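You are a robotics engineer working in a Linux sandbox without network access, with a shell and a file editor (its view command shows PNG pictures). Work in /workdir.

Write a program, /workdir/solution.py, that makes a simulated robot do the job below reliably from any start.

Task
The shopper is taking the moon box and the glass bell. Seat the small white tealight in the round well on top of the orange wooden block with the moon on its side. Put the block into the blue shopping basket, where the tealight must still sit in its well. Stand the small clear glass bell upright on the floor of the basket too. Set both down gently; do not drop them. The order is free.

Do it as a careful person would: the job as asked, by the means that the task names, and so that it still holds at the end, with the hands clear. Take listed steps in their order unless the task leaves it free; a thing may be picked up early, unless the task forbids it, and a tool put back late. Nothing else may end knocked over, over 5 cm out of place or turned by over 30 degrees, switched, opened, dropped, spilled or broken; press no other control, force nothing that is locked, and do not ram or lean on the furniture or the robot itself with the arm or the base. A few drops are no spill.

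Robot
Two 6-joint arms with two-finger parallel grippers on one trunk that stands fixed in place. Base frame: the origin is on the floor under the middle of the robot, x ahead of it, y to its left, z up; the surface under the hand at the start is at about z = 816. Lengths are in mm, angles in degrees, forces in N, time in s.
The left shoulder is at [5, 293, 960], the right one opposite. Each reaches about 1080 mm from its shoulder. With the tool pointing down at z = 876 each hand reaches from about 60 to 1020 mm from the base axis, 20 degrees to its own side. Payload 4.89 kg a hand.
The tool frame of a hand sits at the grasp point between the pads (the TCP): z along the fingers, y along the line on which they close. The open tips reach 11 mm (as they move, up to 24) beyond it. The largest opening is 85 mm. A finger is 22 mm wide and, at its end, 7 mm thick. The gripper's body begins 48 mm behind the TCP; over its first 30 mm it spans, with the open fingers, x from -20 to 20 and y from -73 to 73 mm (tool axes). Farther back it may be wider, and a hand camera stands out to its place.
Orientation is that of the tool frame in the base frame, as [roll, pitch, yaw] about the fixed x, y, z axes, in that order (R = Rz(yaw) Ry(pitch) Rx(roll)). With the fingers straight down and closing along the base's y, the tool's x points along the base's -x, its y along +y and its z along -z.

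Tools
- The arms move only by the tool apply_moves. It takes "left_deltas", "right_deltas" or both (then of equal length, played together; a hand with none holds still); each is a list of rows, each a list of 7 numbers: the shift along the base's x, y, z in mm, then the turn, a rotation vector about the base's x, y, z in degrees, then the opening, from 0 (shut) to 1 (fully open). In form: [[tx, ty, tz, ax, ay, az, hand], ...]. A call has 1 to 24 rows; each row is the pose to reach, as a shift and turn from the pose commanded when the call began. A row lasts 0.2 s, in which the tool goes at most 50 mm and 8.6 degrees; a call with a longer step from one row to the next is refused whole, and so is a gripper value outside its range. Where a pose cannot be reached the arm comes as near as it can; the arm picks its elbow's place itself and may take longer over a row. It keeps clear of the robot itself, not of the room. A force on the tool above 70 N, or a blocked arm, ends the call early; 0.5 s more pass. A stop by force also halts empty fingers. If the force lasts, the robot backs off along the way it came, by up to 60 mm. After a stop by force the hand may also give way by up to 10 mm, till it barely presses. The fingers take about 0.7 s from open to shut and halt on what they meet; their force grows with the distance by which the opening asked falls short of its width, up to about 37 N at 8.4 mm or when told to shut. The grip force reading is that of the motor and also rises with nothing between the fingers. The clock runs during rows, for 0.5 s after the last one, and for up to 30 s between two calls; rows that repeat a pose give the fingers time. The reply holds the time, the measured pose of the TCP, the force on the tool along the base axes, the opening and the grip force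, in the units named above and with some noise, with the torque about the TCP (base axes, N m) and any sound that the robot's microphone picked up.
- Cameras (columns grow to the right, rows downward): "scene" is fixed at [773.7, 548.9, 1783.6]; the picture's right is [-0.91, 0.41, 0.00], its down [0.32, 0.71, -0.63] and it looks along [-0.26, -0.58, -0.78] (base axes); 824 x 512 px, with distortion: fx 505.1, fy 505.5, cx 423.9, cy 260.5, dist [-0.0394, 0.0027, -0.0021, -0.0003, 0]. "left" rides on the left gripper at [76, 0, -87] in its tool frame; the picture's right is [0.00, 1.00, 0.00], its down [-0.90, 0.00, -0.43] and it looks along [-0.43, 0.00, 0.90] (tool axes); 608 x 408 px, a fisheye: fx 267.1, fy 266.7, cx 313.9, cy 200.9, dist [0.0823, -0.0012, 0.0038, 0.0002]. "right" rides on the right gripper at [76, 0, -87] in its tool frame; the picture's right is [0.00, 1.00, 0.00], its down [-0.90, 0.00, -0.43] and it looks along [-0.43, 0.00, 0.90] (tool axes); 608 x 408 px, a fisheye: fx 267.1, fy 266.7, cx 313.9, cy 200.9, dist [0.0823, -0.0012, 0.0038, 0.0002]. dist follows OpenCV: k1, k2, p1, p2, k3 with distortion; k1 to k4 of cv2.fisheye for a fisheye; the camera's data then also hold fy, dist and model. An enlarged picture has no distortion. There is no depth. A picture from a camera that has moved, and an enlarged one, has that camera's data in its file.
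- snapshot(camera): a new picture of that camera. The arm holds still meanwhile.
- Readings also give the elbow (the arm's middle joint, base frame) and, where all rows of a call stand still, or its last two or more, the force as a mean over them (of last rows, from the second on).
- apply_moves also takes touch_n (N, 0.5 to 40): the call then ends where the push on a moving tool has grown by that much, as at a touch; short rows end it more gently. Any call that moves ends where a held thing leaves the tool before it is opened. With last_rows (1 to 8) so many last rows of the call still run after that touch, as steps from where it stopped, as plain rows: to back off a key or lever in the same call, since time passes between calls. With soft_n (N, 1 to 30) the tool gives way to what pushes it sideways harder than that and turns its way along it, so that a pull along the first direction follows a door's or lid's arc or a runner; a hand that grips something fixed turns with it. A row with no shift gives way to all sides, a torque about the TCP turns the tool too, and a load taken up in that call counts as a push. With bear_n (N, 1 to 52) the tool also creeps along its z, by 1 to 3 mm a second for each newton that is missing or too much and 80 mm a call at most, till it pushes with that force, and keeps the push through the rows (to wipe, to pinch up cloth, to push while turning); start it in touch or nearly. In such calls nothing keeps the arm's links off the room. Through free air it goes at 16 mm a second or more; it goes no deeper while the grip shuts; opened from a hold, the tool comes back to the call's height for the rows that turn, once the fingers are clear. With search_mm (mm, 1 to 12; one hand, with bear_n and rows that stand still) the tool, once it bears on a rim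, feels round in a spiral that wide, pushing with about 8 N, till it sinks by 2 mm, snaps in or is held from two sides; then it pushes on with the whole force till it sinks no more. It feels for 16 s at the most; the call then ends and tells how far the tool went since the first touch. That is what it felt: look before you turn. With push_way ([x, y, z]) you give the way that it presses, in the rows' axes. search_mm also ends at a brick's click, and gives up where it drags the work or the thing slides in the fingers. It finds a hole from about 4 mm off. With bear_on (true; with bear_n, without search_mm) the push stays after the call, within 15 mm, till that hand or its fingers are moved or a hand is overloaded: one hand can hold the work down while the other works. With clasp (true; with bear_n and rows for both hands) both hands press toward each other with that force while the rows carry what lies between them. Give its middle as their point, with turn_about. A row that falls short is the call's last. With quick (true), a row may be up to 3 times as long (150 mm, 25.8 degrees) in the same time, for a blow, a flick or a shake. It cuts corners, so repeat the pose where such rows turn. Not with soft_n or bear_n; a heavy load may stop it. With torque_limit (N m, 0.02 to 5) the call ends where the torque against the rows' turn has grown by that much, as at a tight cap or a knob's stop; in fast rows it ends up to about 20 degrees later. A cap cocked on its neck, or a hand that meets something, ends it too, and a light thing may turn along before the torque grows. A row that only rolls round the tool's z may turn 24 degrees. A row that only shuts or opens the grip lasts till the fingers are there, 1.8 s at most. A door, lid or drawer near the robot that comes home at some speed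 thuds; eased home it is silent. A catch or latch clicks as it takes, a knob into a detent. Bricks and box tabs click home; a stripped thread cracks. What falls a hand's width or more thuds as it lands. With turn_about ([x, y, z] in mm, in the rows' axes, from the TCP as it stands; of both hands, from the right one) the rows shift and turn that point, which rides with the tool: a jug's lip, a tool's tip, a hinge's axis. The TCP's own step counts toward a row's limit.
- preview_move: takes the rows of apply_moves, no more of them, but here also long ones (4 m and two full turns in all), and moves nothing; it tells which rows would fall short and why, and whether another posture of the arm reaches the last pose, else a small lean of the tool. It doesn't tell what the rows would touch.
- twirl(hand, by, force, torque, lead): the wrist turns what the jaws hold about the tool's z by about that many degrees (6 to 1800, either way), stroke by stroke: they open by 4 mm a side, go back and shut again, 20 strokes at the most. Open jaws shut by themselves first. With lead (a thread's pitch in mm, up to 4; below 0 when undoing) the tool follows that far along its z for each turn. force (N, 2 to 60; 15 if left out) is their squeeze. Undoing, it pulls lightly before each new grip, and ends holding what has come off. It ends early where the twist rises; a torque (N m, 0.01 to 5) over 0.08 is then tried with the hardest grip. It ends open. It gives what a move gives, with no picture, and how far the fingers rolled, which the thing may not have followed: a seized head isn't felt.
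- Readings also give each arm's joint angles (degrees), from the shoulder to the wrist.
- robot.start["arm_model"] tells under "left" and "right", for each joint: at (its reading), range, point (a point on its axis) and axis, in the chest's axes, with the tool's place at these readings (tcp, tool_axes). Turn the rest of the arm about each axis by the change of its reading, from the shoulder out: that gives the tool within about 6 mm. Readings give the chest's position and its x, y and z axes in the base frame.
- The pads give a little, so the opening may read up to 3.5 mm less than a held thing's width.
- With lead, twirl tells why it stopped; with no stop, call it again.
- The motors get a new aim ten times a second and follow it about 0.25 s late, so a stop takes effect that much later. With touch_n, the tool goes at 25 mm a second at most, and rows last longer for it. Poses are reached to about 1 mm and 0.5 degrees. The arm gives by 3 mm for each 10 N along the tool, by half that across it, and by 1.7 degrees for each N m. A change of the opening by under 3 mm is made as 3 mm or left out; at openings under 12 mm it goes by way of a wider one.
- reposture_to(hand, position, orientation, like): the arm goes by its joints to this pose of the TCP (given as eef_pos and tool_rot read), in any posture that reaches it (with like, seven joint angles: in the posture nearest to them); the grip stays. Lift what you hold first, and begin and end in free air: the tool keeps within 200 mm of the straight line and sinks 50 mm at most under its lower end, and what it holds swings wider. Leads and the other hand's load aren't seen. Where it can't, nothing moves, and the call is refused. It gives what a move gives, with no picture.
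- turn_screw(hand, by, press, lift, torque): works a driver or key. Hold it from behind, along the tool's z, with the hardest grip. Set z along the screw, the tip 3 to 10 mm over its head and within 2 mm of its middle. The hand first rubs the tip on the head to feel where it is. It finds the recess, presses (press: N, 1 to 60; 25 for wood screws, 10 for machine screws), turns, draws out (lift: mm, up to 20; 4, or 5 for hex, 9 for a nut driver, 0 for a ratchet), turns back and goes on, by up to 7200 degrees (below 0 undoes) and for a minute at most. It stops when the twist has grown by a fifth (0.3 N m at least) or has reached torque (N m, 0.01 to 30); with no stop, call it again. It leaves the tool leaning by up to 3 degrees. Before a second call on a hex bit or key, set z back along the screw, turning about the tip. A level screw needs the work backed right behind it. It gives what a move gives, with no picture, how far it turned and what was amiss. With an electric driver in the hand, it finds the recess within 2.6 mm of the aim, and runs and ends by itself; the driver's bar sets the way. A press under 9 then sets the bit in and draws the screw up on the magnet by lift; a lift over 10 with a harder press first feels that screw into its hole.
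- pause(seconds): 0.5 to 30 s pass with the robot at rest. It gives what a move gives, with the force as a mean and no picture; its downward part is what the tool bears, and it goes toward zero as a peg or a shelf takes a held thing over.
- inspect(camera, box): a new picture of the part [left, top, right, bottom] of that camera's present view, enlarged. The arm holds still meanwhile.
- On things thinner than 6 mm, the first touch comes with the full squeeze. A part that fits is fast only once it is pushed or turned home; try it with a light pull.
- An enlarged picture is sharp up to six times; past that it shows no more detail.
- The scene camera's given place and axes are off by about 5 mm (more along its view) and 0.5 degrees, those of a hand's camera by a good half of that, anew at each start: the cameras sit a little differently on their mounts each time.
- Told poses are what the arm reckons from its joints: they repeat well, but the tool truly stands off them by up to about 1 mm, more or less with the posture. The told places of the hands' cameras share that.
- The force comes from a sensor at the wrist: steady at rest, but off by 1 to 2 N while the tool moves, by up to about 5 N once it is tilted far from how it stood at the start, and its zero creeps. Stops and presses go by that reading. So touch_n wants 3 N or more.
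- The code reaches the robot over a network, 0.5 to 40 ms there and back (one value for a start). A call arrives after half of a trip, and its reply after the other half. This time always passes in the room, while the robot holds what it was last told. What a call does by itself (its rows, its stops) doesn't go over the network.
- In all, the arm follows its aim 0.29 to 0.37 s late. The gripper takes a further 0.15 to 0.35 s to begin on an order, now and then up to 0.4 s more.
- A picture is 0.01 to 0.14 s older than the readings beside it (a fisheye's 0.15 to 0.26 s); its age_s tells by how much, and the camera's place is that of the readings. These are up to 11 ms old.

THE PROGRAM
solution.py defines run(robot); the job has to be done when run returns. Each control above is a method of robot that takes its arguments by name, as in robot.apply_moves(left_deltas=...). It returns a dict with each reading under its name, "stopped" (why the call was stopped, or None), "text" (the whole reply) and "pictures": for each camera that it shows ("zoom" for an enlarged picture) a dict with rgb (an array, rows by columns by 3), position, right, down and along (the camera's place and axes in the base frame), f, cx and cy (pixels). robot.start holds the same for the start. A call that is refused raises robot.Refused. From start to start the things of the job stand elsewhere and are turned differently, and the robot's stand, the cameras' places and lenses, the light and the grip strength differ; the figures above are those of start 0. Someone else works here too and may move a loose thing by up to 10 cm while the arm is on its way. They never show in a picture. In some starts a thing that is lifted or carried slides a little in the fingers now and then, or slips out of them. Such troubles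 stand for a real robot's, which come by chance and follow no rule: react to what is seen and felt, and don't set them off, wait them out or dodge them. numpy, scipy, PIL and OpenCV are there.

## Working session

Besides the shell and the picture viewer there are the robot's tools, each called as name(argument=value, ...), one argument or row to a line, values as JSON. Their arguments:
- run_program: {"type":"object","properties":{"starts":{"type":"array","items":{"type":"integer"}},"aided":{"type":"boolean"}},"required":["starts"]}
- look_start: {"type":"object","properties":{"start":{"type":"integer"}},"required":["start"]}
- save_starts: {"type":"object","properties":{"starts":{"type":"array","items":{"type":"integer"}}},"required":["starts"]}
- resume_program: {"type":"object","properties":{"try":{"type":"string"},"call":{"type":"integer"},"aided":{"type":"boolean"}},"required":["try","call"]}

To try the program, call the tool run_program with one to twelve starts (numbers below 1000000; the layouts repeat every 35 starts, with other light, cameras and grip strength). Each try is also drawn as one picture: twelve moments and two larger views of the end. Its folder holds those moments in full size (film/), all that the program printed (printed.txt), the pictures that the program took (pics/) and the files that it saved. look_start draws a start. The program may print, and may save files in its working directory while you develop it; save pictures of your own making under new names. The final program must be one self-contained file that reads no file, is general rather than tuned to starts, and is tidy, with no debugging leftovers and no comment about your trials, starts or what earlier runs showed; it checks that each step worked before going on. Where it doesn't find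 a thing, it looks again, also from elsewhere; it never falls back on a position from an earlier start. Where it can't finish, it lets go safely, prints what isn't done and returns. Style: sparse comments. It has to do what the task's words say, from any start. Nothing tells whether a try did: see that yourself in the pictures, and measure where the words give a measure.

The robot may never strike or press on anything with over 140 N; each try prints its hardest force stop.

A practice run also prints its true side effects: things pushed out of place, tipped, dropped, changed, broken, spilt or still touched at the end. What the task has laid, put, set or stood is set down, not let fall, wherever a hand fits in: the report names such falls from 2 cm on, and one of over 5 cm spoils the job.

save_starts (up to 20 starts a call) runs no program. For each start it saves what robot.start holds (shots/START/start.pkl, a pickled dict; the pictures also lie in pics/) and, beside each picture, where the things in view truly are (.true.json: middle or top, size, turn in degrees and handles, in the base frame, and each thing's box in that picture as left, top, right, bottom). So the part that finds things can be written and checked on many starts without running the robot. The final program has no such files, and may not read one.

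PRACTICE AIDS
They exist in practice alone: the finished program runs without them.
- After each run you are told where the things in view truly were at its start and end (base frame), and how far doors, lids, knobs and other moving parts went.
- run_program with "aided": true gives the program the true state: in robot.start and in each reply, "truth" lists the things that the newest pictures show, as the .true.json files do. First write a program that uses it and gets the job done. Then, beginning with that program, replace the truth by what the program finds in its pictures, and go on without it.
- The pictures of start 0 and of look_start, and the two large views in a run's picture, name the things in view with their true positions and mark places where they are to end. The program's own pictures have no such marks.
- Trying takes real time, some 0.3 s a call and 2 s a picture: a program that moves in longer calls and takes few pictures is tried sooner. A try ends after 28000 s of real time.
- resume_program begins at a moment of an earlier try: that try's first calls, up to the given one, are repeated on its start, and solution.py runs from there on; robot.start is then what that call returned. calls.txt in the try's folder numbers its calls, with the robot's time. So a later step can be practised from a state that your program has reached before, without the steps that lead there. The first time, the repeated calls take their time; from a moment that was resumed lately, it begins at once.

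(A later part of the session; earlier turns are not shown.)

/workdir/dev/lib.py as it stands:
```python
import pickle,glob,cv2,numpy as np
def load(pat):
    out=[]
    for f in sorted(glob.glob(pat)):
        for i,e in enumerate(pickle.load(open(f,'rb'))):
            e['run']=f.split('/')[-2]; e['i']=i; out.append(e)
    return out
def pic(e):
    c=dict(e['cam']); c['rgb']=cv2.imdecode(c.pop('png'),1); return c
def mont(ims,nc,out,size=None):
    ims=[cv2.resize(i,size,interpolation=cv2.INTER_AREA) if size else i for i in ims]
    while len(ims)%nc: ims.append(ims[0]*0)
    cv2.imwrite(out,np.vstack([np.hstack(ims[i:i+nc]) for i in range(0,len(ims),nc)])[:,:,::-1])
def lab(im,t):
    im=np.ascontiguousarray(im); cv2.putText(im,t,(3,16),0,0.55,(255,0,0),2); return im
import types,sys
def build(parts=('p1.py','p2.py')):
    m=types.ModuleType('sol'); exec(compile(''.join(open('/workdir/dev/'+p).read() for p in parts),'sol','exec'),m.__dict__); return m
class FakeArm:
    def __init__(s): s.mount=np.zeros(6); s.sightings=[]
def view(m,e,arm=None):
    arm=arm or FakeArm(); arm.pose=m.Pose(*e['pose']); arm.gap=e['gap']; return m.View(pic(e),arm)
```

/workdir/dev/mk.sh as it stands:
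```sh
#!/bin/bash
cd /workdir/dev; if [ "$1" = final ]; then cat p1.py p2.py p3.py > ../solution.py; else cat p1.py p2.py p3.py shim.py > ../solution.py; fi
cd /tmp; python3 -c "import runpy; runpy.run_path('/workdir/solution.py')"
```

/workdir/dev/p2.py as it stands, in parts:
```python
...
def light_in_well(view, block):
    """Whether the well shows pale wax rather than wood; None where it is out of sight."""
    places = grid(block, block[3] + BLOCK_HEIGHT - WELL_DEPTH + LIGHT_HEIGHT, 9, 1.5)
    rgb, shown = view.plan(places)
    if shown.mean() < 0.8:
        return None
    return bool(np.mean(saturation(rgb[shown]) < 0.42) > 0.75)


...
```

```bash
cd /workdir && sed -i 's/saturation(rgb\[shown\]) < 0.42) > 0.75/saturation(rgb[shown]) < 0.5) > 0.75/' dev/p2.py && cat dev/p2.py
```

```text
class View:
    """One picture, of a hand's fisheye camera or (with no arm) of the scene camera."""

    def __init__(self, picture, arm=None):
        self.mount = arm.mount if arm else np.zeros(6)
        self.rgb = picture['rgb'].astype(np.float32)
        self.position = np.array(picture['position'], float)
        self.axes = np.array([picture[k] for k in ('right', 'down', 'along')], float)
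        self.focal = np.array([picture['f'], picture.get('fy', picture['f'])])
        self.middle = np.array([picture['cx'], picture['cy']])
        self.fisheye = picture.get('model') == 'fisheye'
        self.lens = np.array(picture.get('dist', np.zeros(5)), float)
        self.open = np.ones(self.rgb.shape[:2], np.uint8)
        if self.fisheye:
            cv2.circle(self.open, tuple(int(c) for c in self.middle), int(1.17 * self.focal[0]) + 150, 0, 300)
        if arm:
            self.hide_hand(arm.pose, arm.gap)

    def project(self, points, mount=None):
        mount = self.mount if mount is None else mount
        skew = Rotation.from_rotvec(mount[3:], degrees=True).as_matrix()
        q = ((points - self.position) @ self.axes.T - mount[:3]) @ skew
        side = np.maximum(np.hypot(q[..., 0], q[..., 1]), 1e-9)
        angle = np.minimum(np.arctan2(side, q[..., 2]), 1.5 if self.fisheye else 1.0)
        if self.fisheye:
            radius = angle * np.polyval([*self.lens[3::-1], 1.0], angle ** 2)
        else:
            radius = np.tan(angle) * np.polyval([*self.lens[1::-1], 1.0], np.tan(angle) ** 2)
        return q[..., :2] * (radius / side)[..., None] * self.focal + self.middle

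    def hide(self, corners):
        t = np.linspace(0, 1, 5)[:, None, None, None]
        edges = (corners[:, None] * t + corners[None] * (1 - t)).reshape(-1, 3)
        cv2.fillConvexPoly(self.open, cv2.convexHull(self.project(edges).astype(np.int32)), 0)

    def hide_hand(self, pose, gap):
        y, z = gap / 2, tip_reach(gap)
        parts = [[(13, y - 2, z + 1), (13, y + 10, z + 1), (13, y - 2, z - 40), (13, y + 18, z - 36)],
                 [(20, y - 2, z - 44), (15, y + 32, z - 40), (20, 14, -68), (20, 68, -75)],
                 [(18, 0, -54), (18, 30, -56), (36, 0, -84), (32, 32, -84)]]
        for part in parts:
            for side in (-1, 1):
                corners = np.array([(s * x, side * y, z) for x, y, z in part for s in (-1, 1)], float)
                self.hide(corners @ tool_axes(pose.yaw, pose.tilt).T + pose.p)

    @staticmethod
    def sample(image, pixels):
        pixels = pixels.astype(np.float32)
        return cv2.remap(image, pixels[..., 0], pixels[..., 1], cv2.INTER_LINEAR, borderMode=cv2.BORDER_REPLICATE)

    def shows(self, pixels):
        pixels = pixels.astype(np.float32)
        return cv2.remap(self.open, pixels[..., 0], pixels[..., 1], cv2.INTER_NEAREST) > 0

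    def plan(self, places):
        """The colours at a grid of places, and which of them are in sight."""
        pixels = self.project(places)
        return self.sample(self.rgb, pixels), self.shows(pixels)


def grid(centre, z, half, cell):
    steps = np.arange(-half, half + cell / 2, cell)
    x, y = np.meshgrid(centre[0] + steps, centre[1] + steps, indexing='ij')
    return np.dstack([x, y, np.full_like(x, z)])


def blur(image, sigma):
    return cv2.GaussianBlur(image, (0, 0), sigma)


def brightness(rgb):
    return np.log(rgb.mean(-1) + 10)


def yellowness(rgb):
    return np.log((rgb[..., 1] + 10) / (rgb[..., 2] + 10))


def redness(rgb):
    return np.log((rgb[..., 0] + 10) / (rgb[..., 1] + 10))


def orangeness(rgb):
    return (rgb[..., 0] - rgb[..., 2]) / 100


def saturation(rgb):
    return np.log((rgb.max(-1) + 10) / (rgb.min(-1) + 10))


def is_orange(rgb):
    return (redness(rgb) > 0.2) & (redness(rgb) < 0.75) & (yellowness(rgb) > 0.35)


def is_blue(rgb):
    return (yellowness(rgb) < -0.18) & (redness(rgb) < 0.0)


def rounded(layers, count=6):
    """Points of a body given as layers (half length, half width, corner radius, height)."""
    points = []
    for a, b, radius, z in layers:
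        for k, (sx, sy) in enumerate(((1, 1), (-1, 1), (-1, -1), (1, -1))):
            angles = (k + np.linspace(0, 1, count)) * np.pi / 2
            points += [(sx * (a - radius) + radius * np.cos(t), sy * (b - radius) + radius * np.sin(t), z)
                       for t in angles]
    return np.array(points)


def lathe(profile):
    return rounded([(radius, radius, radius, z) for radius, z in profile], 13)


# A thing's outline is where its channel falls by at least `step` from inside to outside.
Shape = namedtuple('Shape', 'points channel step')
BLOCK = Shape(rounded([(37, 37, 1, 0), (39.1, 39.1, 2.1, 0.9), (40, 40, 3, 3), (40, 40, 3, 75),
                       (39.1, 39.1, 2.1, 77.1), (37, 37, 1, 78)]), orangeness, 0.15)
LIGHT = Shape(lathe([(18.2, 15.5)]), brightness, 0.06)
BELL = Shape(lathe([(24, 1), (24, 2), (19, 22), (16, 29), (11, 33)]), yellowness, 0.02)
BASKET = Shape(rounded([(*BASKET_FOOT, 25, 0), (*BASKET_RIM, 45, 215), (*BASKET_RIM, 45, 230),
                        (*(BASKET_RIM - 5), 42, 238)]), None, 0)

Edges = namedtuple('Edges', 'view points pixels normals share')


def placed(points, place):
    """Points of a thing that stands at place = (x, y, yaw, z)."""
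    return points @ turn(place[2]).T + (place[0], place[1], place[3])


def outline(view, shape, place, count=120):
    """The shape's silhouette: its points in the thing's frame, their pixels and outward normals."""
    rays = placed(shape.points, place) - view.position
    flat = rays[:, :2] / np.maximum(-rays[:, 2:], 5)
    hull = cv2.convexHull(flat.astype(np.float32), returnPoints=False).ravel()
    hull = np.r_[hull, hull[0]]
    way = np.r_[0, np.cumsum(np.linalg.norm(np.diff(flat[hull], axis=0), axis=1))]
    stops = np.linspace(0, way[-1], count, endpoint=False)
    points = np.column_stack([np.interp(stops, way, c) for c in shape.points[hull].T])
    pixels = view.project(placed(points, place))
    normals = (np.roll(pixels, -1, 0) - np.roll(pixels, 1, 0))[:, ::-1] * (1, -1)
    normals /= np.linalg.norm(normals, axis=1, keepdims=True) + 1e-9
    return points, pixels, normals * np.sign(np.sum(normals * (pixels - pixels.mean(0))))


def trace(view, image, shape, place, reach):
    """Find the edge across the expected silhouette, up to reach pixels to either side."""
    points, pixels, normals = outline(view, shape, place)
    offsets = np.arange(-reach - 3, reach + 3.1, 0.25)
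    lines = pixels[:, None] + normals[:, None] * offsets[:, None]
    profile = view.sample(image, lines)
    fall = -ndimage.gaussian_filter1d(profile, 4, axis=1, order=1)[:, 12:-12]
    best = fall.argmax(1)
    rows = np.arange(len(best))
    visible = view.shows(lines).all(1)
    good = visible & (profile[rows, best] - profile[rows, best + 24] > shape.step)
    good &= (best > 0) & (best < fall.shape[1] - 1)
    return Edges(view, points[good], lines[rows, best + 12][good], normals[good], visible.mean())


def misfit(edges, place, mount=None):
    return np.sum((edges.view.project(placed(edges.points, place), mount) - edges.pixels) * edges.normals, axis=1)


Fit = namedtuple('Fit', 'place edges support')


def fit(view, shape, place, slack=8.0):
    """Refine a place that is known to slack mm; support is the share of the silhouette that is found."""
    place = np.array(place, float)
    image = blur(shape.channel(view.rgb), 1.2 if shape is BELL else 0.6)
    scale = view.focal[0] / np.linalg.norm(at(place, place[3]) - view.position)
    free = np.array([1.0, 1.0, shape is BLOCK, 0.0])
    for reach in (slack * scale + 2, slack * scale / 2 + 3, 3 * scale + 2):
        edges = trace(view, image, shape, place, round(reach))
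        if len(edges.points) < 15:
            return Fit(place, edges, 0.0)

        def errors(v):  # v[3] lets the outline be a little wider or narrower all round
            return np.r_[misfit(edges, place + v * free) + v[3] * scale, v[:3] * 0.05, v[3] * 1.5]

        result = least_squares(errors, np.zeros(4), loss='cauchy', f_scale=max(1.0, reach / 5), max_nfev=15)
        place += result.x * free
    agree = np.abs(result.fun[:-4]) < max(1.2, 1.2 * scale)
    edges = edges._replace(points=edges.points[agree], pixels=edges.pixels[agree], normals=edges.normals[agree])
    return Fit(place, edges, agree.sum() / 120 if abs(result.x[3]) < 3.5 else 0.0)


def calibrate(fits):
    """The camera's error on its mount, from the block as seen from several sides."""
    def errors(v):
        place = np.r_[v[6:], fits[0].place[3]]
        return np.concatenate([v[:3] / 3.0, v[3:6] / 0.3] + [misfit(f.edges, place, v[:6]) * 0.35 for f in fits])

    return least_squares(errors, np.r_[np.zeros(6), fits[-1].place[:3]], loss='soft_l1', max_nfev=30).x[:6]


def block_candidates(view, floor=TABLE):
    """Places of the block that the orange patches of a picture suggest, best first."""
    places = grid(view.position, floor + BLOCK_HEIGHT * 0.7, 600, 4.0)
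    rgb, shown = view.plan(places)
    count, labels, stats, _ = cv2.connectedComponentsWithStats(
        cv2.morphologyEx((is_orange(rgb) & shown).astype(np.uint8), cv2.MORPH_CLOSE, np.ones((5, 5))))
    fits = []
    for label in sorted(range(1, count), key=lambda k: -stats[k, cv2.CC_STAT_AREA])[:3]:
        if stats[label, cv2.CC_STAT_AREA] * 16 > 0.3 * BLOCK_SIDE ** 2:
            x, y = places[labels == label].mean(0)[:2]
            fits += [fit(view, BLOCK, (x, y, yaw, floor), 18) for yaw in (0, 30, 60)]
    return sorted(fits, key=lambda f: -f.support)


def disc_candidates(view, shape, centre, half, floor=TABLE):
    """Scores and places of round patches that stand out all round as the tealight or the bell does."""
    cell = 2.0
    z, inner, outer = (15, 13, 23) if shape is LIGHT else (10, 14, 33)
    places = grid(centre, floor + z, half + 36, cell)
    rgb, shown = view.plan(places)
    rgb = blur(rgb, 1.0 if shape is LIGHT else 2.0)
    level = np.where(shown, shape.channel(rgb), np.nan)

    def ring(image, radius):
        angles = np.arange(16) * np.pi / 8
        shifts = np.rint(np.c_[np.cos(angles), np.sin(angles)] * radius / cell).astype(int)
        return np.array([np.roll(image, tuple(-shift), (0, 1)) for shift in shifts])

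    rise = np.sort(np.nan_to_num(ring(level, inner) - ring(level, outer), nan=-1.0), axis=0)
    score = rise[4:9].mean(0)
    score[np.sort(ring(saturation(rgb), inner), axis=0)[10] > 0.42] = 0
    if shape is LIGHT:
        inside = np.sort(np.nan_to_num(np.r_[ring(level, inner), ring(level, 6)]), axis=0)
        score -= inside[28] - inside[9]
    else:
        light = brightness(rgb)
        darker = np.median(ring(light, outer) - ring(light, inner), axis=0)
        score[(darker < -0.06) | (darker > 0.4)] = 0
    score[:18] = score[-18:] = score[:, :18] = score[:, -18:] = 0
    peaks = np.argwhere((score == ndimage.maximum_filter(score, 17)) & (score > shape.step * 0.8))
    found = [(float(score[i, j]), np.array([*places[i, j, :2], 0.0, floor])) for i, j in peaks]
    return sorted(found, key=lambda c: -c[0])


def fit_basket(views, guess=None):
    """The basket's (x, y, yaw) from its blue silhouette, and the share of that silhouette which agrees."""
    maps, middles = [], []
    for view in views:
        rgb = blur(view.rgb, 1.0)
        blue = is_blue(rgb) & (view.open > 0)
        rim = (rgb.max(-1) < 70) & (cv2.dilate(blue.astype(np.uint8), np.ones((15, 15))) > 0)
        patch = cv2.morphologyEx((blue | rim).astype(np.uint8), cv2.MORPH_CLOSE, np.ones((7, 7)))
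        count, labels = cv2.connectedComponents(patch)
        places = grid((650, -100), TABLE + 120, 600, 10.0)
        hits = view.sample(labels.astype(np.float32), np.rint(view.project(places))).astype(int)
        hits[~view.shows(view.project(places))] = 0
        sizes = np.bincount(hits.ravel(), minlength=count)[1:]
        if count < 2 or sizes.max() < 150:
            continue
        body = ndimage.binary_fill_holes(labels == sizes.argmax() + 1)
        middles.append(places[hits == sizes.argmax() + 1].mean(0)[:2])
        signed = ndimage.distance_transform_edt(~body) - ndimage.distance_transform_edt(body)
        maps.append((view, signed.astype(np.float32)))
    if not maps:
        return None, 0.0

    def solve(start):
        place = np.r_[start, TABLE]
        for scale in (12.0, 5.0, 2.0):
            traced = []
            for view, signed in maps:
                points, pixels, _ = outline(view, BASKET, place)
                traced.append((view, signed, points[view.shows(pixels[None])[0]]))

            def errors(v):
                return np.concatenate([ndimage.map_coordinates(
                    signed, view.project(placed(points, np.r_[v, TABLE])).T[::-1], order=1, mode='nearest')
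                    for view, signed, points in traced] + [(v - start) * 0.01])

            result = least_squares(errors, place[:3], loss='cauchy', f_scale=scale, max_nfev=15)
            place[:3] = result.x
        return place[:3], float(np.mean(np.abs(result.fun) < 4))

    starts = [np.r_[np.median(middles, axis=0), yaw] for yaw in (0, 45, 90, 135)] if guess is None else [guess]
    return max((solve(start) for start in starts), key=lambda found: found[1])


def light_in_well(view, block):
    """Whether the well shows pale wax rather than wood; None where it is out of sight."""
    places = grid(block, block[3] + BLOCK_HEIGHT - WELL_DEPTH + LIGHT_HEIGHT, 9, 1.5)
    rgb, shown = view.plan(places)
    if shown.mean() < 0.8:
        return None
    return bool(np.mean(saturation(rgb[shown]) < 0.5) > 0.75)


def counter_colour(rgb, shown):
    """The counter is the least warm of the large grey areas; the room's floor is a little warmer."""
    grey = rgb[shown & (saturation(rgb) < 0.3) & (rgb.mean(-1) > 70)]
    if len(grey) < 50:
        return np.full(3, 150.0)
    warmth = redness(grey) + yellowness(grey)
    low, high = np.percentile(warmth, (10, 40))
    return np.median(grey[(warmth >= low) & (warmth <= high)], axis=0)


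def clutter(views, centre, spared=None):
    """Points around centre that look coloured or dark in every view; spared is a block to leave out."""
    places = np.vstack([grid(centre, z, 130, 5.0) for z in TABLE + np.arange(8, 100, 10)])
    seen, free = np.zeros(places.shape[:2], int), np.zeros(places.shape[:2], bool)
    for view in views:
        counter = counter_colour(*view.plan(grid(centre, TABLE, 130, 5.0)))
        rgb = blur(view.rgb, 1.0)
        odd = np.hypot(redness(rgb) - redness(counter), yellowness(rgb) - yellowness(counter)) > 0.25
        odd |= brightness(rgb) < brightness(counter) - 0.7
        odd = cv2.morphologyEx(odd.astype(np.uint8), cv2.MORPH_CLOSE, np.ones((7, 7))).astype(np.float32)
        if spared is not None:
            silhouette = outline(view, BLOCK, spared)[1].astype(np.int32)
            cv2.fillPoly(odd, [silhouette], -1)
            cv2.polylines(odd, [silhouette], True, -1, 9)
        pixels = view.project(places)
        value, shown = view.sample(odd, np.rint(pixels)), view.shows(pixels)
        seen += shown & (value > 0)
        free |= shown & (value == 0)
    # A point counts only if there is something under it, within a few centimetres.
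    solid = ((seen > 0) & ~free).reshape(10, -1, places.shape[1])
    for level in range(1, len(solid)):
        solid[level] &= ndimage.binary_dilation(solid[level - 1], iterations=4)
    return places[solid.reshape(places.shape[:2])]


def bare_counter(view, places):
    """Which of the places show the bare counter top."""
    rgb, shown = view.plan(places)
    counter = counter_colour(rgb, shown)
    rgb = cv2.medianBlur(rgb, 3)
    warmth = redness(rgb) + yellowness(rgb) - redness(counter) - yellowness(counter)
    light = brightness(rgb) - brightness(counter)
    bare = (np.abs(blur(warmth, 1.0)) < 0.055) & (np.abs(redness(rgb) - redness(counter)) < 0.08)
    bare &= (light > -0.55) & (light < 0.3)
    return shown & ndimage.binary_closing(bare, np.ones((3, 3)))
```

```bash
cd /workdir && sed -n 1,290p dev/p3.py
```

```text
class Thing:
    def __init__(self, name, shape, height, width, grip_height, grip_width, wide):
        self.name, self.shape, self.height, self.width = name, shape, height, width
        self.grip_height, self.grip_width = grip_height, grip_width
        self.wide = wide  # the opening with which the fingers come down around it
        self.corner = 3.0 if shape is BLOCK else width / 2
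        self.radius = self.corner + (width / 2 - self.corner) * np.sqrt(2)
        self.place = None  # (x, y, yaw, z of its foot) where it was last seen
        self.done = False

    @property
    def top(self):
        return at(self.place, self.place[3] + self.height)

    @property
    def surface(self):
        size = (self.width / 2, self.width / 2, self.corner)
        layers = rounded([(*size, z) for z in np.linspace(0, self.height, 8)])
        between_corners = [layers + t * (np.roll(layers, 1, 0) - layers) for t in (0, 0.25, 0.5, 0.75)]
        return placed(np.vstack(between_corners), self.place)


class Job:
    def __init__(self, robot):
        self.robot, self.readings = robot, dict(robot.start)
        self.basket = self.basket_from_afar = None
        self.left, self.right = Arm(self, 'left'), Arm(self, 'right')
        self.light = Thing('tealight', LIGHT, LIGHT_HEIGHT, 2 * LIGHT_RADIUS, 3.0, 2 * LIGHT_RADIUS, 54.0)
        self.block = Thing('moon box', BLOCK, BLOCK_HEIGHT, BLOCK_SIDE, 60.0, BLOCK_SIDE, FULL_GAP)
        self.bell = Thing('glass bell', BELL, BELL_HEIGHT, 2 * BELL_RADIUS, 65.0, STEM_WIDTH, 50.0)
        self.things = (self.light, self.block, self.bell)
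        self.failed_grips = []

    def note(self, reply):
        self.readings.update(reply)
        return reply.get('stopped')

    def floor_at(self, xy):
        return TABLE + (BASKET_FLOOR if self.basket is not None and in_basket(self.basket, xy) else 0.0)

    def lost(self, thing, near):
        thing.place, thing.done = np.array([near[0], near[1], 0.0, self.floor_at(near)]), False

    def use(self, arm):
        """Get the other arm out of this one's way."""
        other = self.right if arm is self.left else self.left
        if np.linalg.norm(other.pose.p - other.rest.p) > 30:
            other.travel(other.rest)
        return arm

    # Looking

    def scene_view(self):
        return View(self.robot.snapshot(camera='scene')['pictures']['scene'])

    def find_basket(self, views):
        views = list(views)
        arm = self.use(self.right)
        for i, xy in enumerate(((560, -300), (700, -330), (480, -120), (600, -520))):
            rough, _ = fit_basket(views)
            stand = rough[:2] - (30, 0) if rough is not None and i % 2 == 0 else xy
            arm.travel(arm.pulled_in(Pose(at(stand, 1330), 0.0)))
            views.append(arm.look())
            basket, agreement = fit_basket(views)
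            if agreement > 0.55:
                self.basket = basket
                arm.travel(arm.rest)
                self.basket_from_afar, _ = fit_basket([self.scene_view()], basket)
                return
        raise Trouble('the basket is not in sight')

    def follow_basket(self, arm):
        """Check from the hand and from afar that the basket stands where it stood; tells whether it does."""
        old = self.basket
        near, agreement = fit_basket([arm.look()], old)
        if near is not None and agreement > 0.6 and dist(near, old) < 15 and abs(near[2] - old[2]) < 5:
            if self.basket_from_afar is None:
                return True
            afar, agreement = fit_basket([self.scene_view()], self.basket_from_afar)
            if agreement < 0.5 or dist(afar, self.basket_from_afar) < 20:
                return True
        views = []
        for spin in (-45, 45):
            arm.travel(arm.pulled_in(Pose(at(old, 1300), arm.heading(old) + spin, arm.load.tilt)))
            views.append(arm.look())
        basket, agreement = fit_basket(views)
        if agreement < 0.55:
            raise Trouble('the basket is not in sight')
        self.basket, self.basket_from_afar = basket, None
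        return dist(basket, old) < 12 and abs(wrap(basket[2] - old[2], 180)) < 5

    def candidates(self, view, thing, centre, half):
        """Fits of the thing within half of centre, best first."""
        if thing is self.block:
            fits = block_candidates(view, self.floor_at(centre))
        else:
            rough = disc_candidates(view, thing.shape, centre, half)[:25]
            fits = [fit(view, thing.shape, (*place[:3], self.floor_at(place))) for _, place in rough]
        if thing is self.bell and self.light.place is not None:  # from afar the two look alike
            fits = [f for f in fits if dist(f.place, self.light.place) > 25]
        fits = [f for f in fits if f.support > 0.4 and np.abs(f.place[:2] - centre[:2]).max() < half + 20]
        return sorted(fits, key=lambda f: -f.support)

    def best_fit(self, view, thing, guess, half):
        fits = [fit(view, thing.shape, guess)]
        if fits[0].support < 0.8:
            fits += self.candidates(view, thing, guess, half)
        return max(fits, key=lambda f: f.support)

    def overview(self, arm):
        """Pictures of the counter from one high stand after the other."""
        stands = {'left': [(700, 220, 1200, 0), (520, 30, 1200, 0), (760, 420, 1150, -90), (720, 100, 1150, 70),
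                           (480, 300, 1200, -120), (640, -60, 1220, -140)],
                  'right': [(500, -60, 1230, 0), (420, -260, 1250, -60), (600, 80, 1180, 120), (720, -100, 1200, -60)]}
        for x, y, z, yaw in stands[arm.name]:
            self.use(arm).travel(arm.pulled_in(Pose(np.array([x, y, z], float), yaw)))
            yield arm.look()

    def anywhere_in(self, view, thing):
        fits = self.candidates(view, thing, view.position + (120, 0, 0), 460)
        return [f for f in fits if 250 < f.place[0] < 1100]

    def survey(self):
        pictures = self.robot.start['pictures']
        views = [View(pictures[arm.name], arm) for arm in (self.left, self.right) if arm.name in pictures]
        self.find_basket(views)
        views += itertools.islice(self.overview(self.left), 2)
        for thing in self.things:
            fits = [f for view in views for f in self.anywhere_in(view, thing)]
            best = max(fits, key=lambda f: f.support, default=None)
            if best and best.support > 0.78:
                thing.place = best.place

    def watcher(self, place):
        return self.right if in_basket(self.basket, place) or place[1] < -150 else self.left

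    def sight(self, arm, thing, guess, spin=None):
        """Look at a guessed place from close by; the thing's fit if it is anywhere near."""
        top = at(guess, guess[3] + thing.height)
        view = self.use(arm).look_at(top, CLUTTER_TOP + 35 - TABLE - thing.height, spin)
        best = self.best_fit(view, thing, guess, 170)
        return best if best.support > 0.62 else None

    def around(self, thing, place, spins):
        """Likely places of the thing near the given one, seen from above whatever stands there."""
        for spin in spins:
            with contextlib.suppress(OutOfReach):
                view = self.use(self.watcher(place)).look_at(at(place, place[3]), 310, spin)
                yield from (f.place for f in self.candidates(view, thing, place, 260)[:2] if f.support > 0.62)

    def search(self, thing):
        """Guesses at the thing's place: where it was last seen, around there, then all over the counter."""
        if thing.place is not None:
            yield thing.place
            yield from self.around(thing, thing.place, (-90, 90, 0))
        for arm in (self.left, self.right):
            for view in self.overview(arm):
                for f in self.anywhere_in(view, thing)[:2]:
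                    yield from self.around(thing, f.place, (None, 0) if f.support > 0.7 else (None,))

    def locate(self, thing, arm=None):
        """Find the thing and see it at the same place from two sides, or three to calibrate the camera."""
        for guess in self.search(thing):
            watcher = arm if arm and dist(guess, arm.base) < 960 else self.watcher(guess)
            spin = np.clip(watcher.pose.yaw - watcher.heading(watcher.pose.p), -110, 110)
            if thing is self.block and not watcher.calibrated:
                spins = np.array([110, 0, -110]) * np.sign(spin or 1)
            else:
                spins = (spin, spin - 100 * np.sign(spin or 1))
            agreeing = []
            for spin in itertools.islice(itertools.cycle(spins), 7):
                try:
                    seen = self.sight(watcher, thing, guess, spin)
                except OutOfReach:
                    seen = None
                if seen is None:
                    break
                if dist(seen.place, guess) > (4 if watcher.calibrated else 18):
                    agreeing = []
                agreeing, guess = agreeing[1 - len(spins):] + [seen], seen.place
                if len(agreeing) == len(spins) and self.accept(watcher, thing, agreeing):
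                    return
        raise Trouble(f'the {thing.name} is not in sight')

    def accept(self, arm, thing, fits):
        if thing is self.block and not arm.calibrated:
            arm.mount[:] = calibrate(fits)
            fits = [fit(f.edges.view, BLOCK, fits[-1].place) for f in fits]
            if max(dist(f.place, fits[0].place) for f in fits) > 1.5 or np.abs(arm.mount[:3]).max() > 14:
                arm.mount[:] = 0
                return False
            arm.calibrated = True
        thing.place = np.r_[np.mean([f.place[:2] for f in fits], axis=0), fits[-1].place[2:]]
        return True

    def still_there(self, arm, thing, support=0.45):
        """One more picture from where the hand is; the thing's fit, unless it has been moved."""
        seen = fit(arm.look(), thing.shape, thing.place, 5)
        if seen.support > support * seen.edges.share + 0.12 and dist(seen.place, thing.place) < 5:
            return seen
        return None

    def confirm(self, arm, thing):
        seen = self.still_there(arm, thing, 0.28 if thing is self.light else 0.45)
        if seen is None:
            raise Trouble(f'the {thing.name} is no longer where it was')
        return seen

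    def check_well(self, arm):
        """Note from the arm's last pictures whether the tealight sits in the well."""
        answers = (light_in_well(view, self.block.place) for view in arm.views[:-3:-1])
        if next((answer for answer in answers if answer is not None), self.light.done):
            self.light.place, self.light.done = self.block.place + (0, 0, 0, BLOCK_HEIGHT - WELL_DEPTH), True
        elif self.light.done:
            self.lost(self.light, self.block.place)
        return self.light.done

    def stands_in_basket(self, thing):
        for spin in (None, 0, 90, -90):
            seen = self.sight(self.right, thing, thing.place, spin)
            if seen and in_basket(self.basket, seen.place):
                thing.place = seen.place
                if thing is self.block:
                    self.check_well(self.right)
                return True
        return False

    # Planning

    def others(self, thing):
        return [t for t in self.things if t.place is not None and dist(t.place, thing.place) > 25]

    def obstacles(self, arm, thing):
        """Points on whatever stands around the thing."""
        points = [np.zeros((1, 3))] + [other.surface for other in self.others(thing)]
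        if not in_basket(self.basket, thing.place):
            views = [v for v in arm.views if dist(v.position, thing.place) < 260 and v.position[2] > TABLE + 200]
            seen = clutter(views[-3:], thing.place, thing.place if thing is self.block else None)
            points.append(seen[np.linalg.norm(seen[:, :2] - thing.place[:2], axis=1) > thing.width / 2 + 5])
        return cKDTree(np.vstack(points))

    def best_pose(self, arm, point, ahead, yaws, tilts, gap, obstacles):
        """The pose with its tool axis through point, ahead mm beyond the TCP, that keeps best clear."""
        best = (-np.inf, None)
        for tilt in tilts:
            if best[0] > 55 - 1.2 * abs(tilt):
                break
            for yaw in yaws:
                pose = Pose(point - ahead * tool_axes(yaw, tilt)[:, 2], yaw, tilt)
                room = min(arm.room(raised(pose, dz), gap) for dz in (0, 55))
                if room < 6:
                    continue
                headroom = min(arm.room(arm.pulled_in(raised(pose, dz)), gap) for dz in (100, 150, 200))
                clear = arm.hand_room(pose, gap, obstacles)
                score = min(room, 25) + 0.4 * min(headroom, 25) + min(clear, 20) + 2 * min(clear - 4, 0)
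                score -= 1.2 * abs(tilt) + 0.01 * abs(yaw - arm.heading(point)) + 0.01 * abs(yaw - arm.pose.yaw)
                score -= 8 * sum(dist(f.p, pose.p) < 15 and abs(f.yaw - yaw) < 40 for f in self.failed_grips)
                best = max(best, (score, pose), key=lambda option: option[0])
        return best[1]

    def plan_grip(self, arm, thing, max_tilt):
        """A grip that leans by max_tilt at most; a tight one only when every tilt is allowed."""
        if dist(thing.place, arm.base) > 1100:
            return None
        heading = arm.heading(thing.place)
        if thing is self.block:
            yaws = heading + wrap(thing.place[2] + np.arange(4) * 90 - heading)
        else:
            yaws = heading + np.arange(-150, 151, 15)
        tilts = [t for t in TILTS if abs(t) <= max_tilt]
        ahead = tip_reach(thing.grip_width) - 2 if thing is self.light else 0.0
        point = at(thing.place, thing.place[3] + thing.grip_height)
        obstacles = self.obstacles(arm, thing)
        grip = self.best_pose(arm, point, ahead, yaws, tilts, thing.wide, obstacles)
        if grip and max_tilt < TILTS[-1] and arm.hand_room(grip, thing.wide, obstacles) < 0:
            return None
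        return grip

    def plan_seating(self, arm):
        yaws = arm.heading(self.block.top) + np.arange(-150, 151, 15)
        obstacles = self.obstacles(arm, self.block)
        seat = self.best_pose(arm, self.block.top, tip_reach(arm.gap), yaws, [arm.load.tilt], 46.0, obstacles)
        if seat is None:
            raise OutOfReach('the well is out of reach')
        return seat.yaw

    def plan_packing(self, arm, thing):
        """Poses over the basket and on its floor for the load, well away from what is there already."""
```

```bash
cd /workdir && sed -n 290,560p dev/p3.py; cat dev/shim.py; cat dev/acc.py
```

```text
        """Poses over the basket and on its floor for the load, well away from what is there already."""
        along, across, _ = turn(self.basket[2]).T
        others = [other for other in self.others(thing) if in_basket(self.basket, other.place)]
        obstacles = cKDTree(np.vstack([np.zeros((1, 3))] + [other.surface for other in others]))
        best = (-np.inf, None)
        spots = itertools.product(range(-105, 106, 15), range(-45, 46, 15))
        for cost, u, v in sorted((0.1 * abs(abs(u) - 75) + 0.1 * abs(v), u, v) for u, v in spots):
            point = at(self.basket, TABLE + BASKET_FLOOR) + u * along + v * across
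            apart = min([40.0] + [dist(point, other.place) - other.radius - thing.radius for other in others])
            if apart < 6 or best[0] > 22 + 0.4 * apart - cost:
                continue
            heading = arm.heading(point)
            for yaw in heading + wrap(self.basket[2] + np.arange(0, 360, 90 if thing is self.block else 30) - heading):
                pose = arm.carrying_to(point, yaw)
                over = arm.pulled_in(raised(pose, BASKET_HEIGHT + 20))
                room = min(arm.room(between(pose, over, t), thing.wide) for t in np.linspace(-0.03, 1, 8))
                clear = min(apart, arm.hand_room(pose, thing.wide, obstacles))
                score = min(room, 22) + 0.4 * clear - cost - 0.2 * dist(over.p, pose.p) - 0.01 * abs(yaw - arm.pose.yaw)
                if room > 4 and clear > 6 and dist(over.p, pose.p) < 45:
                    best = max(best, (score, (over, pose)), key=lambda option: option[0])
        if best[1] is None:
            raise OutOfReach(f'there is no room in the basket for the {thing.name}')
        return best[1]

    def free_spot(self, arm, thing, takers):
        """A bare piece of the counter from which the given arms can take the thing upright."""
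        places = grid((600, 60), TABLE, 330, 6.0)
        flat = places[..., :2]
        rim = basket_distance(self.basket, (places + UP * 220).reshape(-1, 3)).reshape(places.shape[:2])
        far = np.max([np.linalg.norm(flat - a.base[:2], axis=-1) for a in (arm, *takers)], axis=0)
        bare, taken = np.zeros(places.shape[:2], bool), np.zeros(places.shape[:2], bool)
        for other in self.things:
            if other.place is not None:
                taken |= np.linalg.norm(flat - other.place[:2], axis=-1) < other.radius + 5
        for stand in ((610, 90, 1200), (480, -20, 1200), (680, 230, 1180)):
            arm.travel(arm.pulled_in(Pose(np.array(stand, float), arm.heading(stand))))
            bare |= bare_counter(arm.look(), places)
            space = 6.0 * ndimage.distance_transform_edt(np.pad(bare & ~taken, 1))[1:-1, 1:-1] - thing.radius
            score = np.minimum(space, 55) + 0.3 * np.minimum(rim, 150) - 0.3 * np.maximum(far - 760, 0)
            score -= 0.02 * np.linalg.norm(flat - thing.place[:2], axis=-1)
            score[(space < 20) | (rim < 85) | (far > 850)] = -np.inf
            best = np.unravel_index(score.argmax(), score.shape)
            if np.isfinite(score[best]) and not in_basket(self.basket, places[best]):
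                return places[best]
        raise Trouble(f'there is no free spot for the {thing.name}')

    # Handling

    def take(self, arm, thing, max_tilt, by_the_rim=False):
        """Grip the located thing and lift it a little."""
        grip = self.plan_grip(arm, thing, max_tilt)
        if grip is None:
            raise OutOfReach(f'the {arm.name} hand cannot get at the {thing.name}')
        self.failed_grips.append(grip)
        arm.set_gap(thing.wide)
        over = thing.height - thing.grip_height + (0 if thing is self.light else tip_reach(thing.wide))
        arm.travel(raised(grip, min(over + 28, 55)))
        seen = self.confirm(arm, thing)
        if thing is self.block:
            grip = Pose(grip.p + at(seen.place - thing.place, 0), grip.yaw + seen.place[2] - thing.place[2], grip.tilt)
            thing.place = seen.place
        arm.settle(raised(grip, over + 8))
        foot = thing.place[3]
        if thing is self.light:  # so low a thing is gripped at a height that is felt from the counter
            if not arm.feel(raised(grip, -14), 3.0) or arm.pose.p[2] > grip.p[2] + 2:
                raise Trouble('the fingers did not come down beside the tealight')
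            foot = arm.tip_height
            closing = tip_reach(thing.grip_width) - tip_reach(arm.gap)
            tips = LIGHT_HEIGHT - RIM_GRIP if by_the_rim else 2.0
            grip = grip._replace(p=at(grip.p, arm.pose.p[2] + closing + tips))
            arm.settle(grip)
        elif arm.feel(grip, 5.0) and arm.pose.p[2] > grip.p[2] + 3:
            raise Trouble(f'the fingers met something on the way down to the {thing.name}')
        self.confirm(arm, thing)
        arm.set_gap(0)
        if not thing.grip_width - 3.5 < arm.gap < thing.grip_width + 3:
            arm.set_gap(thing.wide)
            raise Trouble(f'the fingers did not close on the {thing.name}')
        arm.load = Load(thing, arm.pose.p[2] - foot, grip.tilt, arm.gap, grip)
        arm.move(raised(grip, 20), step=8.0)
        self.failed_grips.pop()

    def set_down(self, arm, pose):
        """From over the pose, lower the load till it stands; it may hang lower if it slid in the fingers."""
        thing = arm.load.thing
        arm.feel(raised(pose, 16), 5.0)
        last = np.inf
        for _ in range(5):
            touched = arm.feel(raised(pose, -8), 1.5)
            height = arm.pose.p[2] - pose.p[2]
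            if not touched or height < 3 or height > last - 2:
                break
            last = height
            arm.move(raised(arm.pose, 5), step=5.0)
        if not touched or height > min(32, arm.load.hang / 2):
            raise Trouble(f'the {thing.name} did not come to stand')
        self.let_go(arm)

    def let_go(self, arm):
        load, pose, arm.load = arm.load, arm.pose, None
        thing, spin = load.thing, pose.yaw - load.origin.yaw
        xy = pose.p[:2] + turn(spin)[:2, :2] @ (thing.place[:2] - load.origin.p[:2])
        thing.place = np.array([*xy, thing.place[2] + spin, self.floor_at(xy)])
        arm.set_gap(thing.wide)
        arm.move(arm.pulled_in(raised(pose, 50)), step=10.0)

    def put_on_counter(self, arm, spot):
        heading = arm.heading(spot)
        spin = arm.load.origin.yaw - arm.heading(arm.load.origin.p)
        poses = (arm.carrying_to(spot, heading + s) for s in sorted(range(-150, 151, 15), key=lambda s: abs(s - spin)))
        pose = next((p for p in poses if min(arm.room(p), arm.room(raised(p, 100))) > 15), None)
        if pose is None:
            raise OutOfReach(f'the {arm.name} hand cannot put the {arm.load.thing.name} down there')
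        arm.travel(raised(pose, 100))
        self.set_down(arm, pose)

    def relay(self, thing, takers):
        """Move the thing to a spot of the counter that the takers reach well."""
        arms = sorted((self.left, self.right), key=lambda a: dist(thing.place, a.base) - 60 * a.calibrated)
        arm = next((a for a in arms if self.plan_grip(a, thing, TILTS[-1])), None)
        if arm is None:
            raise OutOfReach(f'no hand can get at the {thing.name}')
        spot = self.free_spot(self.use(arm), thing, takers)
        self.locate(thing, arm)
        self.take(arm, thing, TILTS[-1])
        self.put_on_counter(arm, spot)
        self.locate(thing, takers[0])

    def fetch(self, arm, thing, max_tilt):
        """Locate the thing, and move it first if the arm could not grip it nearly upright."""
        self.locate(thing, arm)
        if not self.plan_grip(arm, thing, max_tilt):
            self.relay(thing, (arm,))

    def aim_at_well(self, arm):
        """Bring the held tealight over the well; returns the pose in which it is level with the block's top."""
        block = self.block
        for spin in (None, None, None, -90, 90, 0, None):
            seen = self.best_fit(arm.look_at(block.top, 120, spin), block, block.place, 250)
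            if seen.support < 0.45:
                continue
            moved, block.place = dist(seen.place, block.place) > 4, seen.place
            if moved:
                continue
            yaw = self.plan_seating(arm)
            arm.travel(raised(arm.carrying_to(block.top, yaw), 36))
            seen = self.still_there(arm, block)
            if seen:
                block.place = seen.place
                return arm.carrying_to(block.top, yaw)
        raise Trouble('the well is not in sight')

    def lower_into_well(self, arm):
        """Lower the tealight till the finger tips rest on the block; it may have slid along the pads."""
        for slid in (0, 3, -3, 0, 6, -6):
            pose = self.aim_at_well(arm)
            pose = pose._replace(p=pose.p + slid * turn(pose.yaw)[:, 0])
            arm.settle(raised(pose, 8))
            touched = arm.feel(raised(pose, -18), 1.5)
            if touched and pose.p[2] - arm.pose.p[2] > 4 and self.still_there(arm, self.block, 0.3):
                return
            arm.move(raised(pose, 30), step=8.0)
        raise Trouble('the tealight does not go into the well')

    def seat_light(self):
        light, block = self.light, self.block
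        self.locate(block)
        arm = self.watcher(block.place)
        if self.check_well(arm):
            return
        if not in_basket(self.basket, block.place):
            if not (self.plan_grip(arm, block, 0) and self.plan_grip(self.right, block, 4)):
                arm = self.left
                self.relay(block, (self.left, self.right))
        self.fetch(arm, light, 4)
        self.take(arm, light, 4, by_the_rim=True)
        self.lower_into_well(arm)
        arm.load = None
        self.lost(light, block.place)
        arm.set_gap(46)
        arm.move(arm.pulled_in(raised(arm.pose, 30)), step=10.0)
        arm.set_gap(FULL_GAP)
        self.locate(block, arm)
        self.check_well(arm)

    def pack(self, thing):
        arm = self.right
        self.fetch(arm, thing, 8)
        if thing is self.block and not self.check_well(arm):
            return
        self.take(arm, thing, 8)
        for _ in range(4):
            over, pose = self.plan_packing(arm, thing)
            arm.travel(over)
            if self.follow_basket(arm):
                break
        else:
            raise Trouble('the basket does not stay in place')
        arm.travel(over)
        self.set_down(arm, pose)
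        arm.set_gap(FULL_GAP)
        thing.done = self.stands_in_basket(thing)

    def recover(self):
        """Set down what is held where it came from, and bring the hands up out of the way."""
        for arm in (self.left, self.right):
            if arm.load:
                try:
                    arm.travel(raised(arm.load.origin, 55))
                    self.set_down(arm, arm.load.origin)
                except Trouble:
                    if arm.load:
                        arm.feel(arm.pose._replace(p=at(arm.pose.p, TABLE + arm.load.hang - 8)), 3.0)
                        self.let_go(arm)
            elif arm.opening == 0:
                arm.set_gap(50)
            if arm.pose.p[2] < CLUTTER_TOP + 25:
                arm.travel(arm.eased(arm.pose._replace(p=at(arm.pose.p, CLUTTER_TOP + 30)), 12))
            if arm.opening < 1 and arm.room(arm.pose, FULL_GAP) > 5:
                arm.set_gap(FULL_GAP)

    def step(self):
        """Do the next part of the job; tells whether all of it is done and checked."""
        if self.basket is None:
            self.survey()
        elif not self.light.done:
            self.seat_light()
        elif not self.block.done:
            self.pack(self.block)
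        elif not self.bell.done:
            self.pack(self.bell)
        else:
            self.block.done = self.stands_in_basket(self.block)
            return all(thing.done for thing in self.things)
        return False

    def attempt(self, action):
        try:
            return action()
        except (Trouble, self.robot.Refused) as trouble:
            print(f'Trouble: {trouble}.')
            return None

    def run(self):
        for _ in range(18):
            finished = self.attempt(self.step)
            if finished:
                break
            if finished is None:
                self.attempt(self.recover)
        self.attempt(self.recover)
        for arm in (self.left, self.right):
            self.attempt(lambda: self.use(arm))
        parts = ('the tealight is not in the well', 'the moon box is not in the basket',
                 'the bell is not in the basket')
        missing = [part for part, thing in zip(parts, self.things) if not thing.done]
        print('Not done: ' + '; '.join(missing) + '.' if missing else 'Done.')


def run(robot):
    Job(robot).run()


# ---- development only
import pickle, builtins, time as _time
_f = open('out.txt', 'w'); _log = []; _J = [None]; _T = {}
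def _say(*a): builtins.print('%6.1f' % (_J[0].readings['time'] if _J[0] else 0), *a, file=_f, flush=True)
def print(*a): _say('PRINT', *a); builtins.print(*a)
def _fmt(x):
    if isinstance(x, (Thing, Arm)): return x.name
    if isinstance(x, Fit): return 'Fit%s %.2f/%.2f' % (np.round(x.place, 1).tolist(), x.support, x.edges.share)
    if isinstance(x, Pose): return 'Pose%s %.0f %.0f' % (np.round(x.p, 1).tolist(), x.yaw, x.tilt)
    if isinstance(x, np.ndarray): return str(np.round(x, 1).tolist())
    if isinstance(x, (list, tuple)): return '[' + ' '.join(_fmt(y) for y in x[:3]) + ']'
    if isinstance(x, View): return 'view%d' % getattr(x, 'n', -1)
    if isinstance(x, float): return '%.2f' % x
    return str(x)[:60]
_bp = Job.best_pose
def _trace(cls, name, extra=None):
    f = getattr(cls, name) if cls else globals()[name]
    def g(*a, **k):
        r = f(*a, **k)
        _say(name, *[_fmt(x) for x in a if not isinstance(x, Job)], '->', _fmt(r), extra(*a) if extra else '')
        return r
    setattr(cls, name, g) if cls else globals().__setitem__(name, g)
for _n in ('sight', 'still_there', 'plan_grip', 'free_spot', 'take', 'set_down', 'plan_packing', 'follow_basket', 'lower_into_well', 'aim_at_well', 'relay', 'stands_in_basket', 'candidates', 'plan_seating'):
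    _trace(Job, _n)
_trace(Job, 'best_pose', lambda j, a, p, ah, y, t, g, o: 'CLEAR %s' % (lambda b: b and round(a.hand_room(b, g, o)))(_bp(j, a, p, ah, y, t, g, o)))
_trace(Job, 'accept', lambda j, a, t, f: _fmt(a.mount) + _fmt(t.place))
_trace(Arm, 'feel', lambda a, *r: _fmt(a.pose)); _trace(Arm, 'set_gap', lambda a, g: a.gap)
for _n in ('fit_basket', 'light_in_well'): _trace(None, _n)
_look = Arm.look
def _look2(a):
    v = _look(a); v.n = len(_log); c = dict(a.robot._lastpic); c['png'] = cv2.imencode('.png', c.pop('rgb'))[1]
    _log.append(dict(tag='', arm=a.name, cam=c, truth=dict(_T), pose=tuple(a.pose), gap=a.gap, t=a.job.readings['time'], mount=a.mount.copy(), load=a.load and a.load.thing.name))
    _say('look', a.name, v.n, _fmt(a.pose)); return v
Arm.look = _look2
class _Spy:
    def __init__(s, r): s._r = r
    def __getattr__(s, n):
        f = getattr(s._r, n)
        if n in ('start', 'Refused'): return f
        def g(**k):
            r = f(**k)
            if n == 'snapshot': s._lastpic = r['pictures'][k['camera']]
            if r.get('stopped') and 'as much as was asked' not in r['stopped']: _say('STOP', r['stopped'])
            for key in r:
                if 'sound' in key or 'hear' in key: _say('SOUND', key, r[key])
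            for t in r.get('truth', []):
                o = _T.get(t['name']); _T[t['name']] = t
                if t['name'] in ('tealight', 'moon box', 'glass bell', 'shopping basket') and o and (o['centre'], o['tilt']) != (t['centre'], t['tilt']):
                    _say('  truth', t['name'], t['centre'], t['yaw'], 'tilt', t['tilt'], r.get('left_eef_pos'), r.get('right_eef_pos'))
            return r
        return g
def run(robot):
    j = _J[0] = Job(_Spy(robot))
    try: j.run()
    finally: pickle.dump(_log, open('log.pkl', 'wb')); _say('cpu', _time.process_time())
import sys,glob
from lib import *
import re,ast
# consistency of accepted sightings and the tealight's offset from the well's axis at release
for d in sorted(glob.glob('/workdir/runs/'+sys.argv[1]+'*')):
    t=open(d+'/out.txt').read(); out=[]
    for m in re.finditer(r'accept (\w+) (tealight|glass bell|moon box) \[(.*?)\] -> (\w+)',t):
        f=np.array([ast.literal_eval(x) for x in re.findall(r'Fit(\[.*?\])',m[3])]); s=re.findall(r'\] (\d\.\d\d)/',m[3])
        if len(f)==2: out.append('%s%.1f(%s)'%(m[2][0],np.hypot(*(f[0]-f[1])[:2]),min(s)[1:]))
        if m[4]=='False': out.append('REJ')
    print(d.split('/')[-1],' '.join(out),'| aims',t.count('aim_at_well'),'relays',t.count(' relay '),'stops',t.count('STOP'),'cpu',t.split()[-1][:4])
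```

```bash
cd /workdir && dev/mk.sh && ls runs | tail -3
```

```text
013_start2
013_start32
013_start34
```

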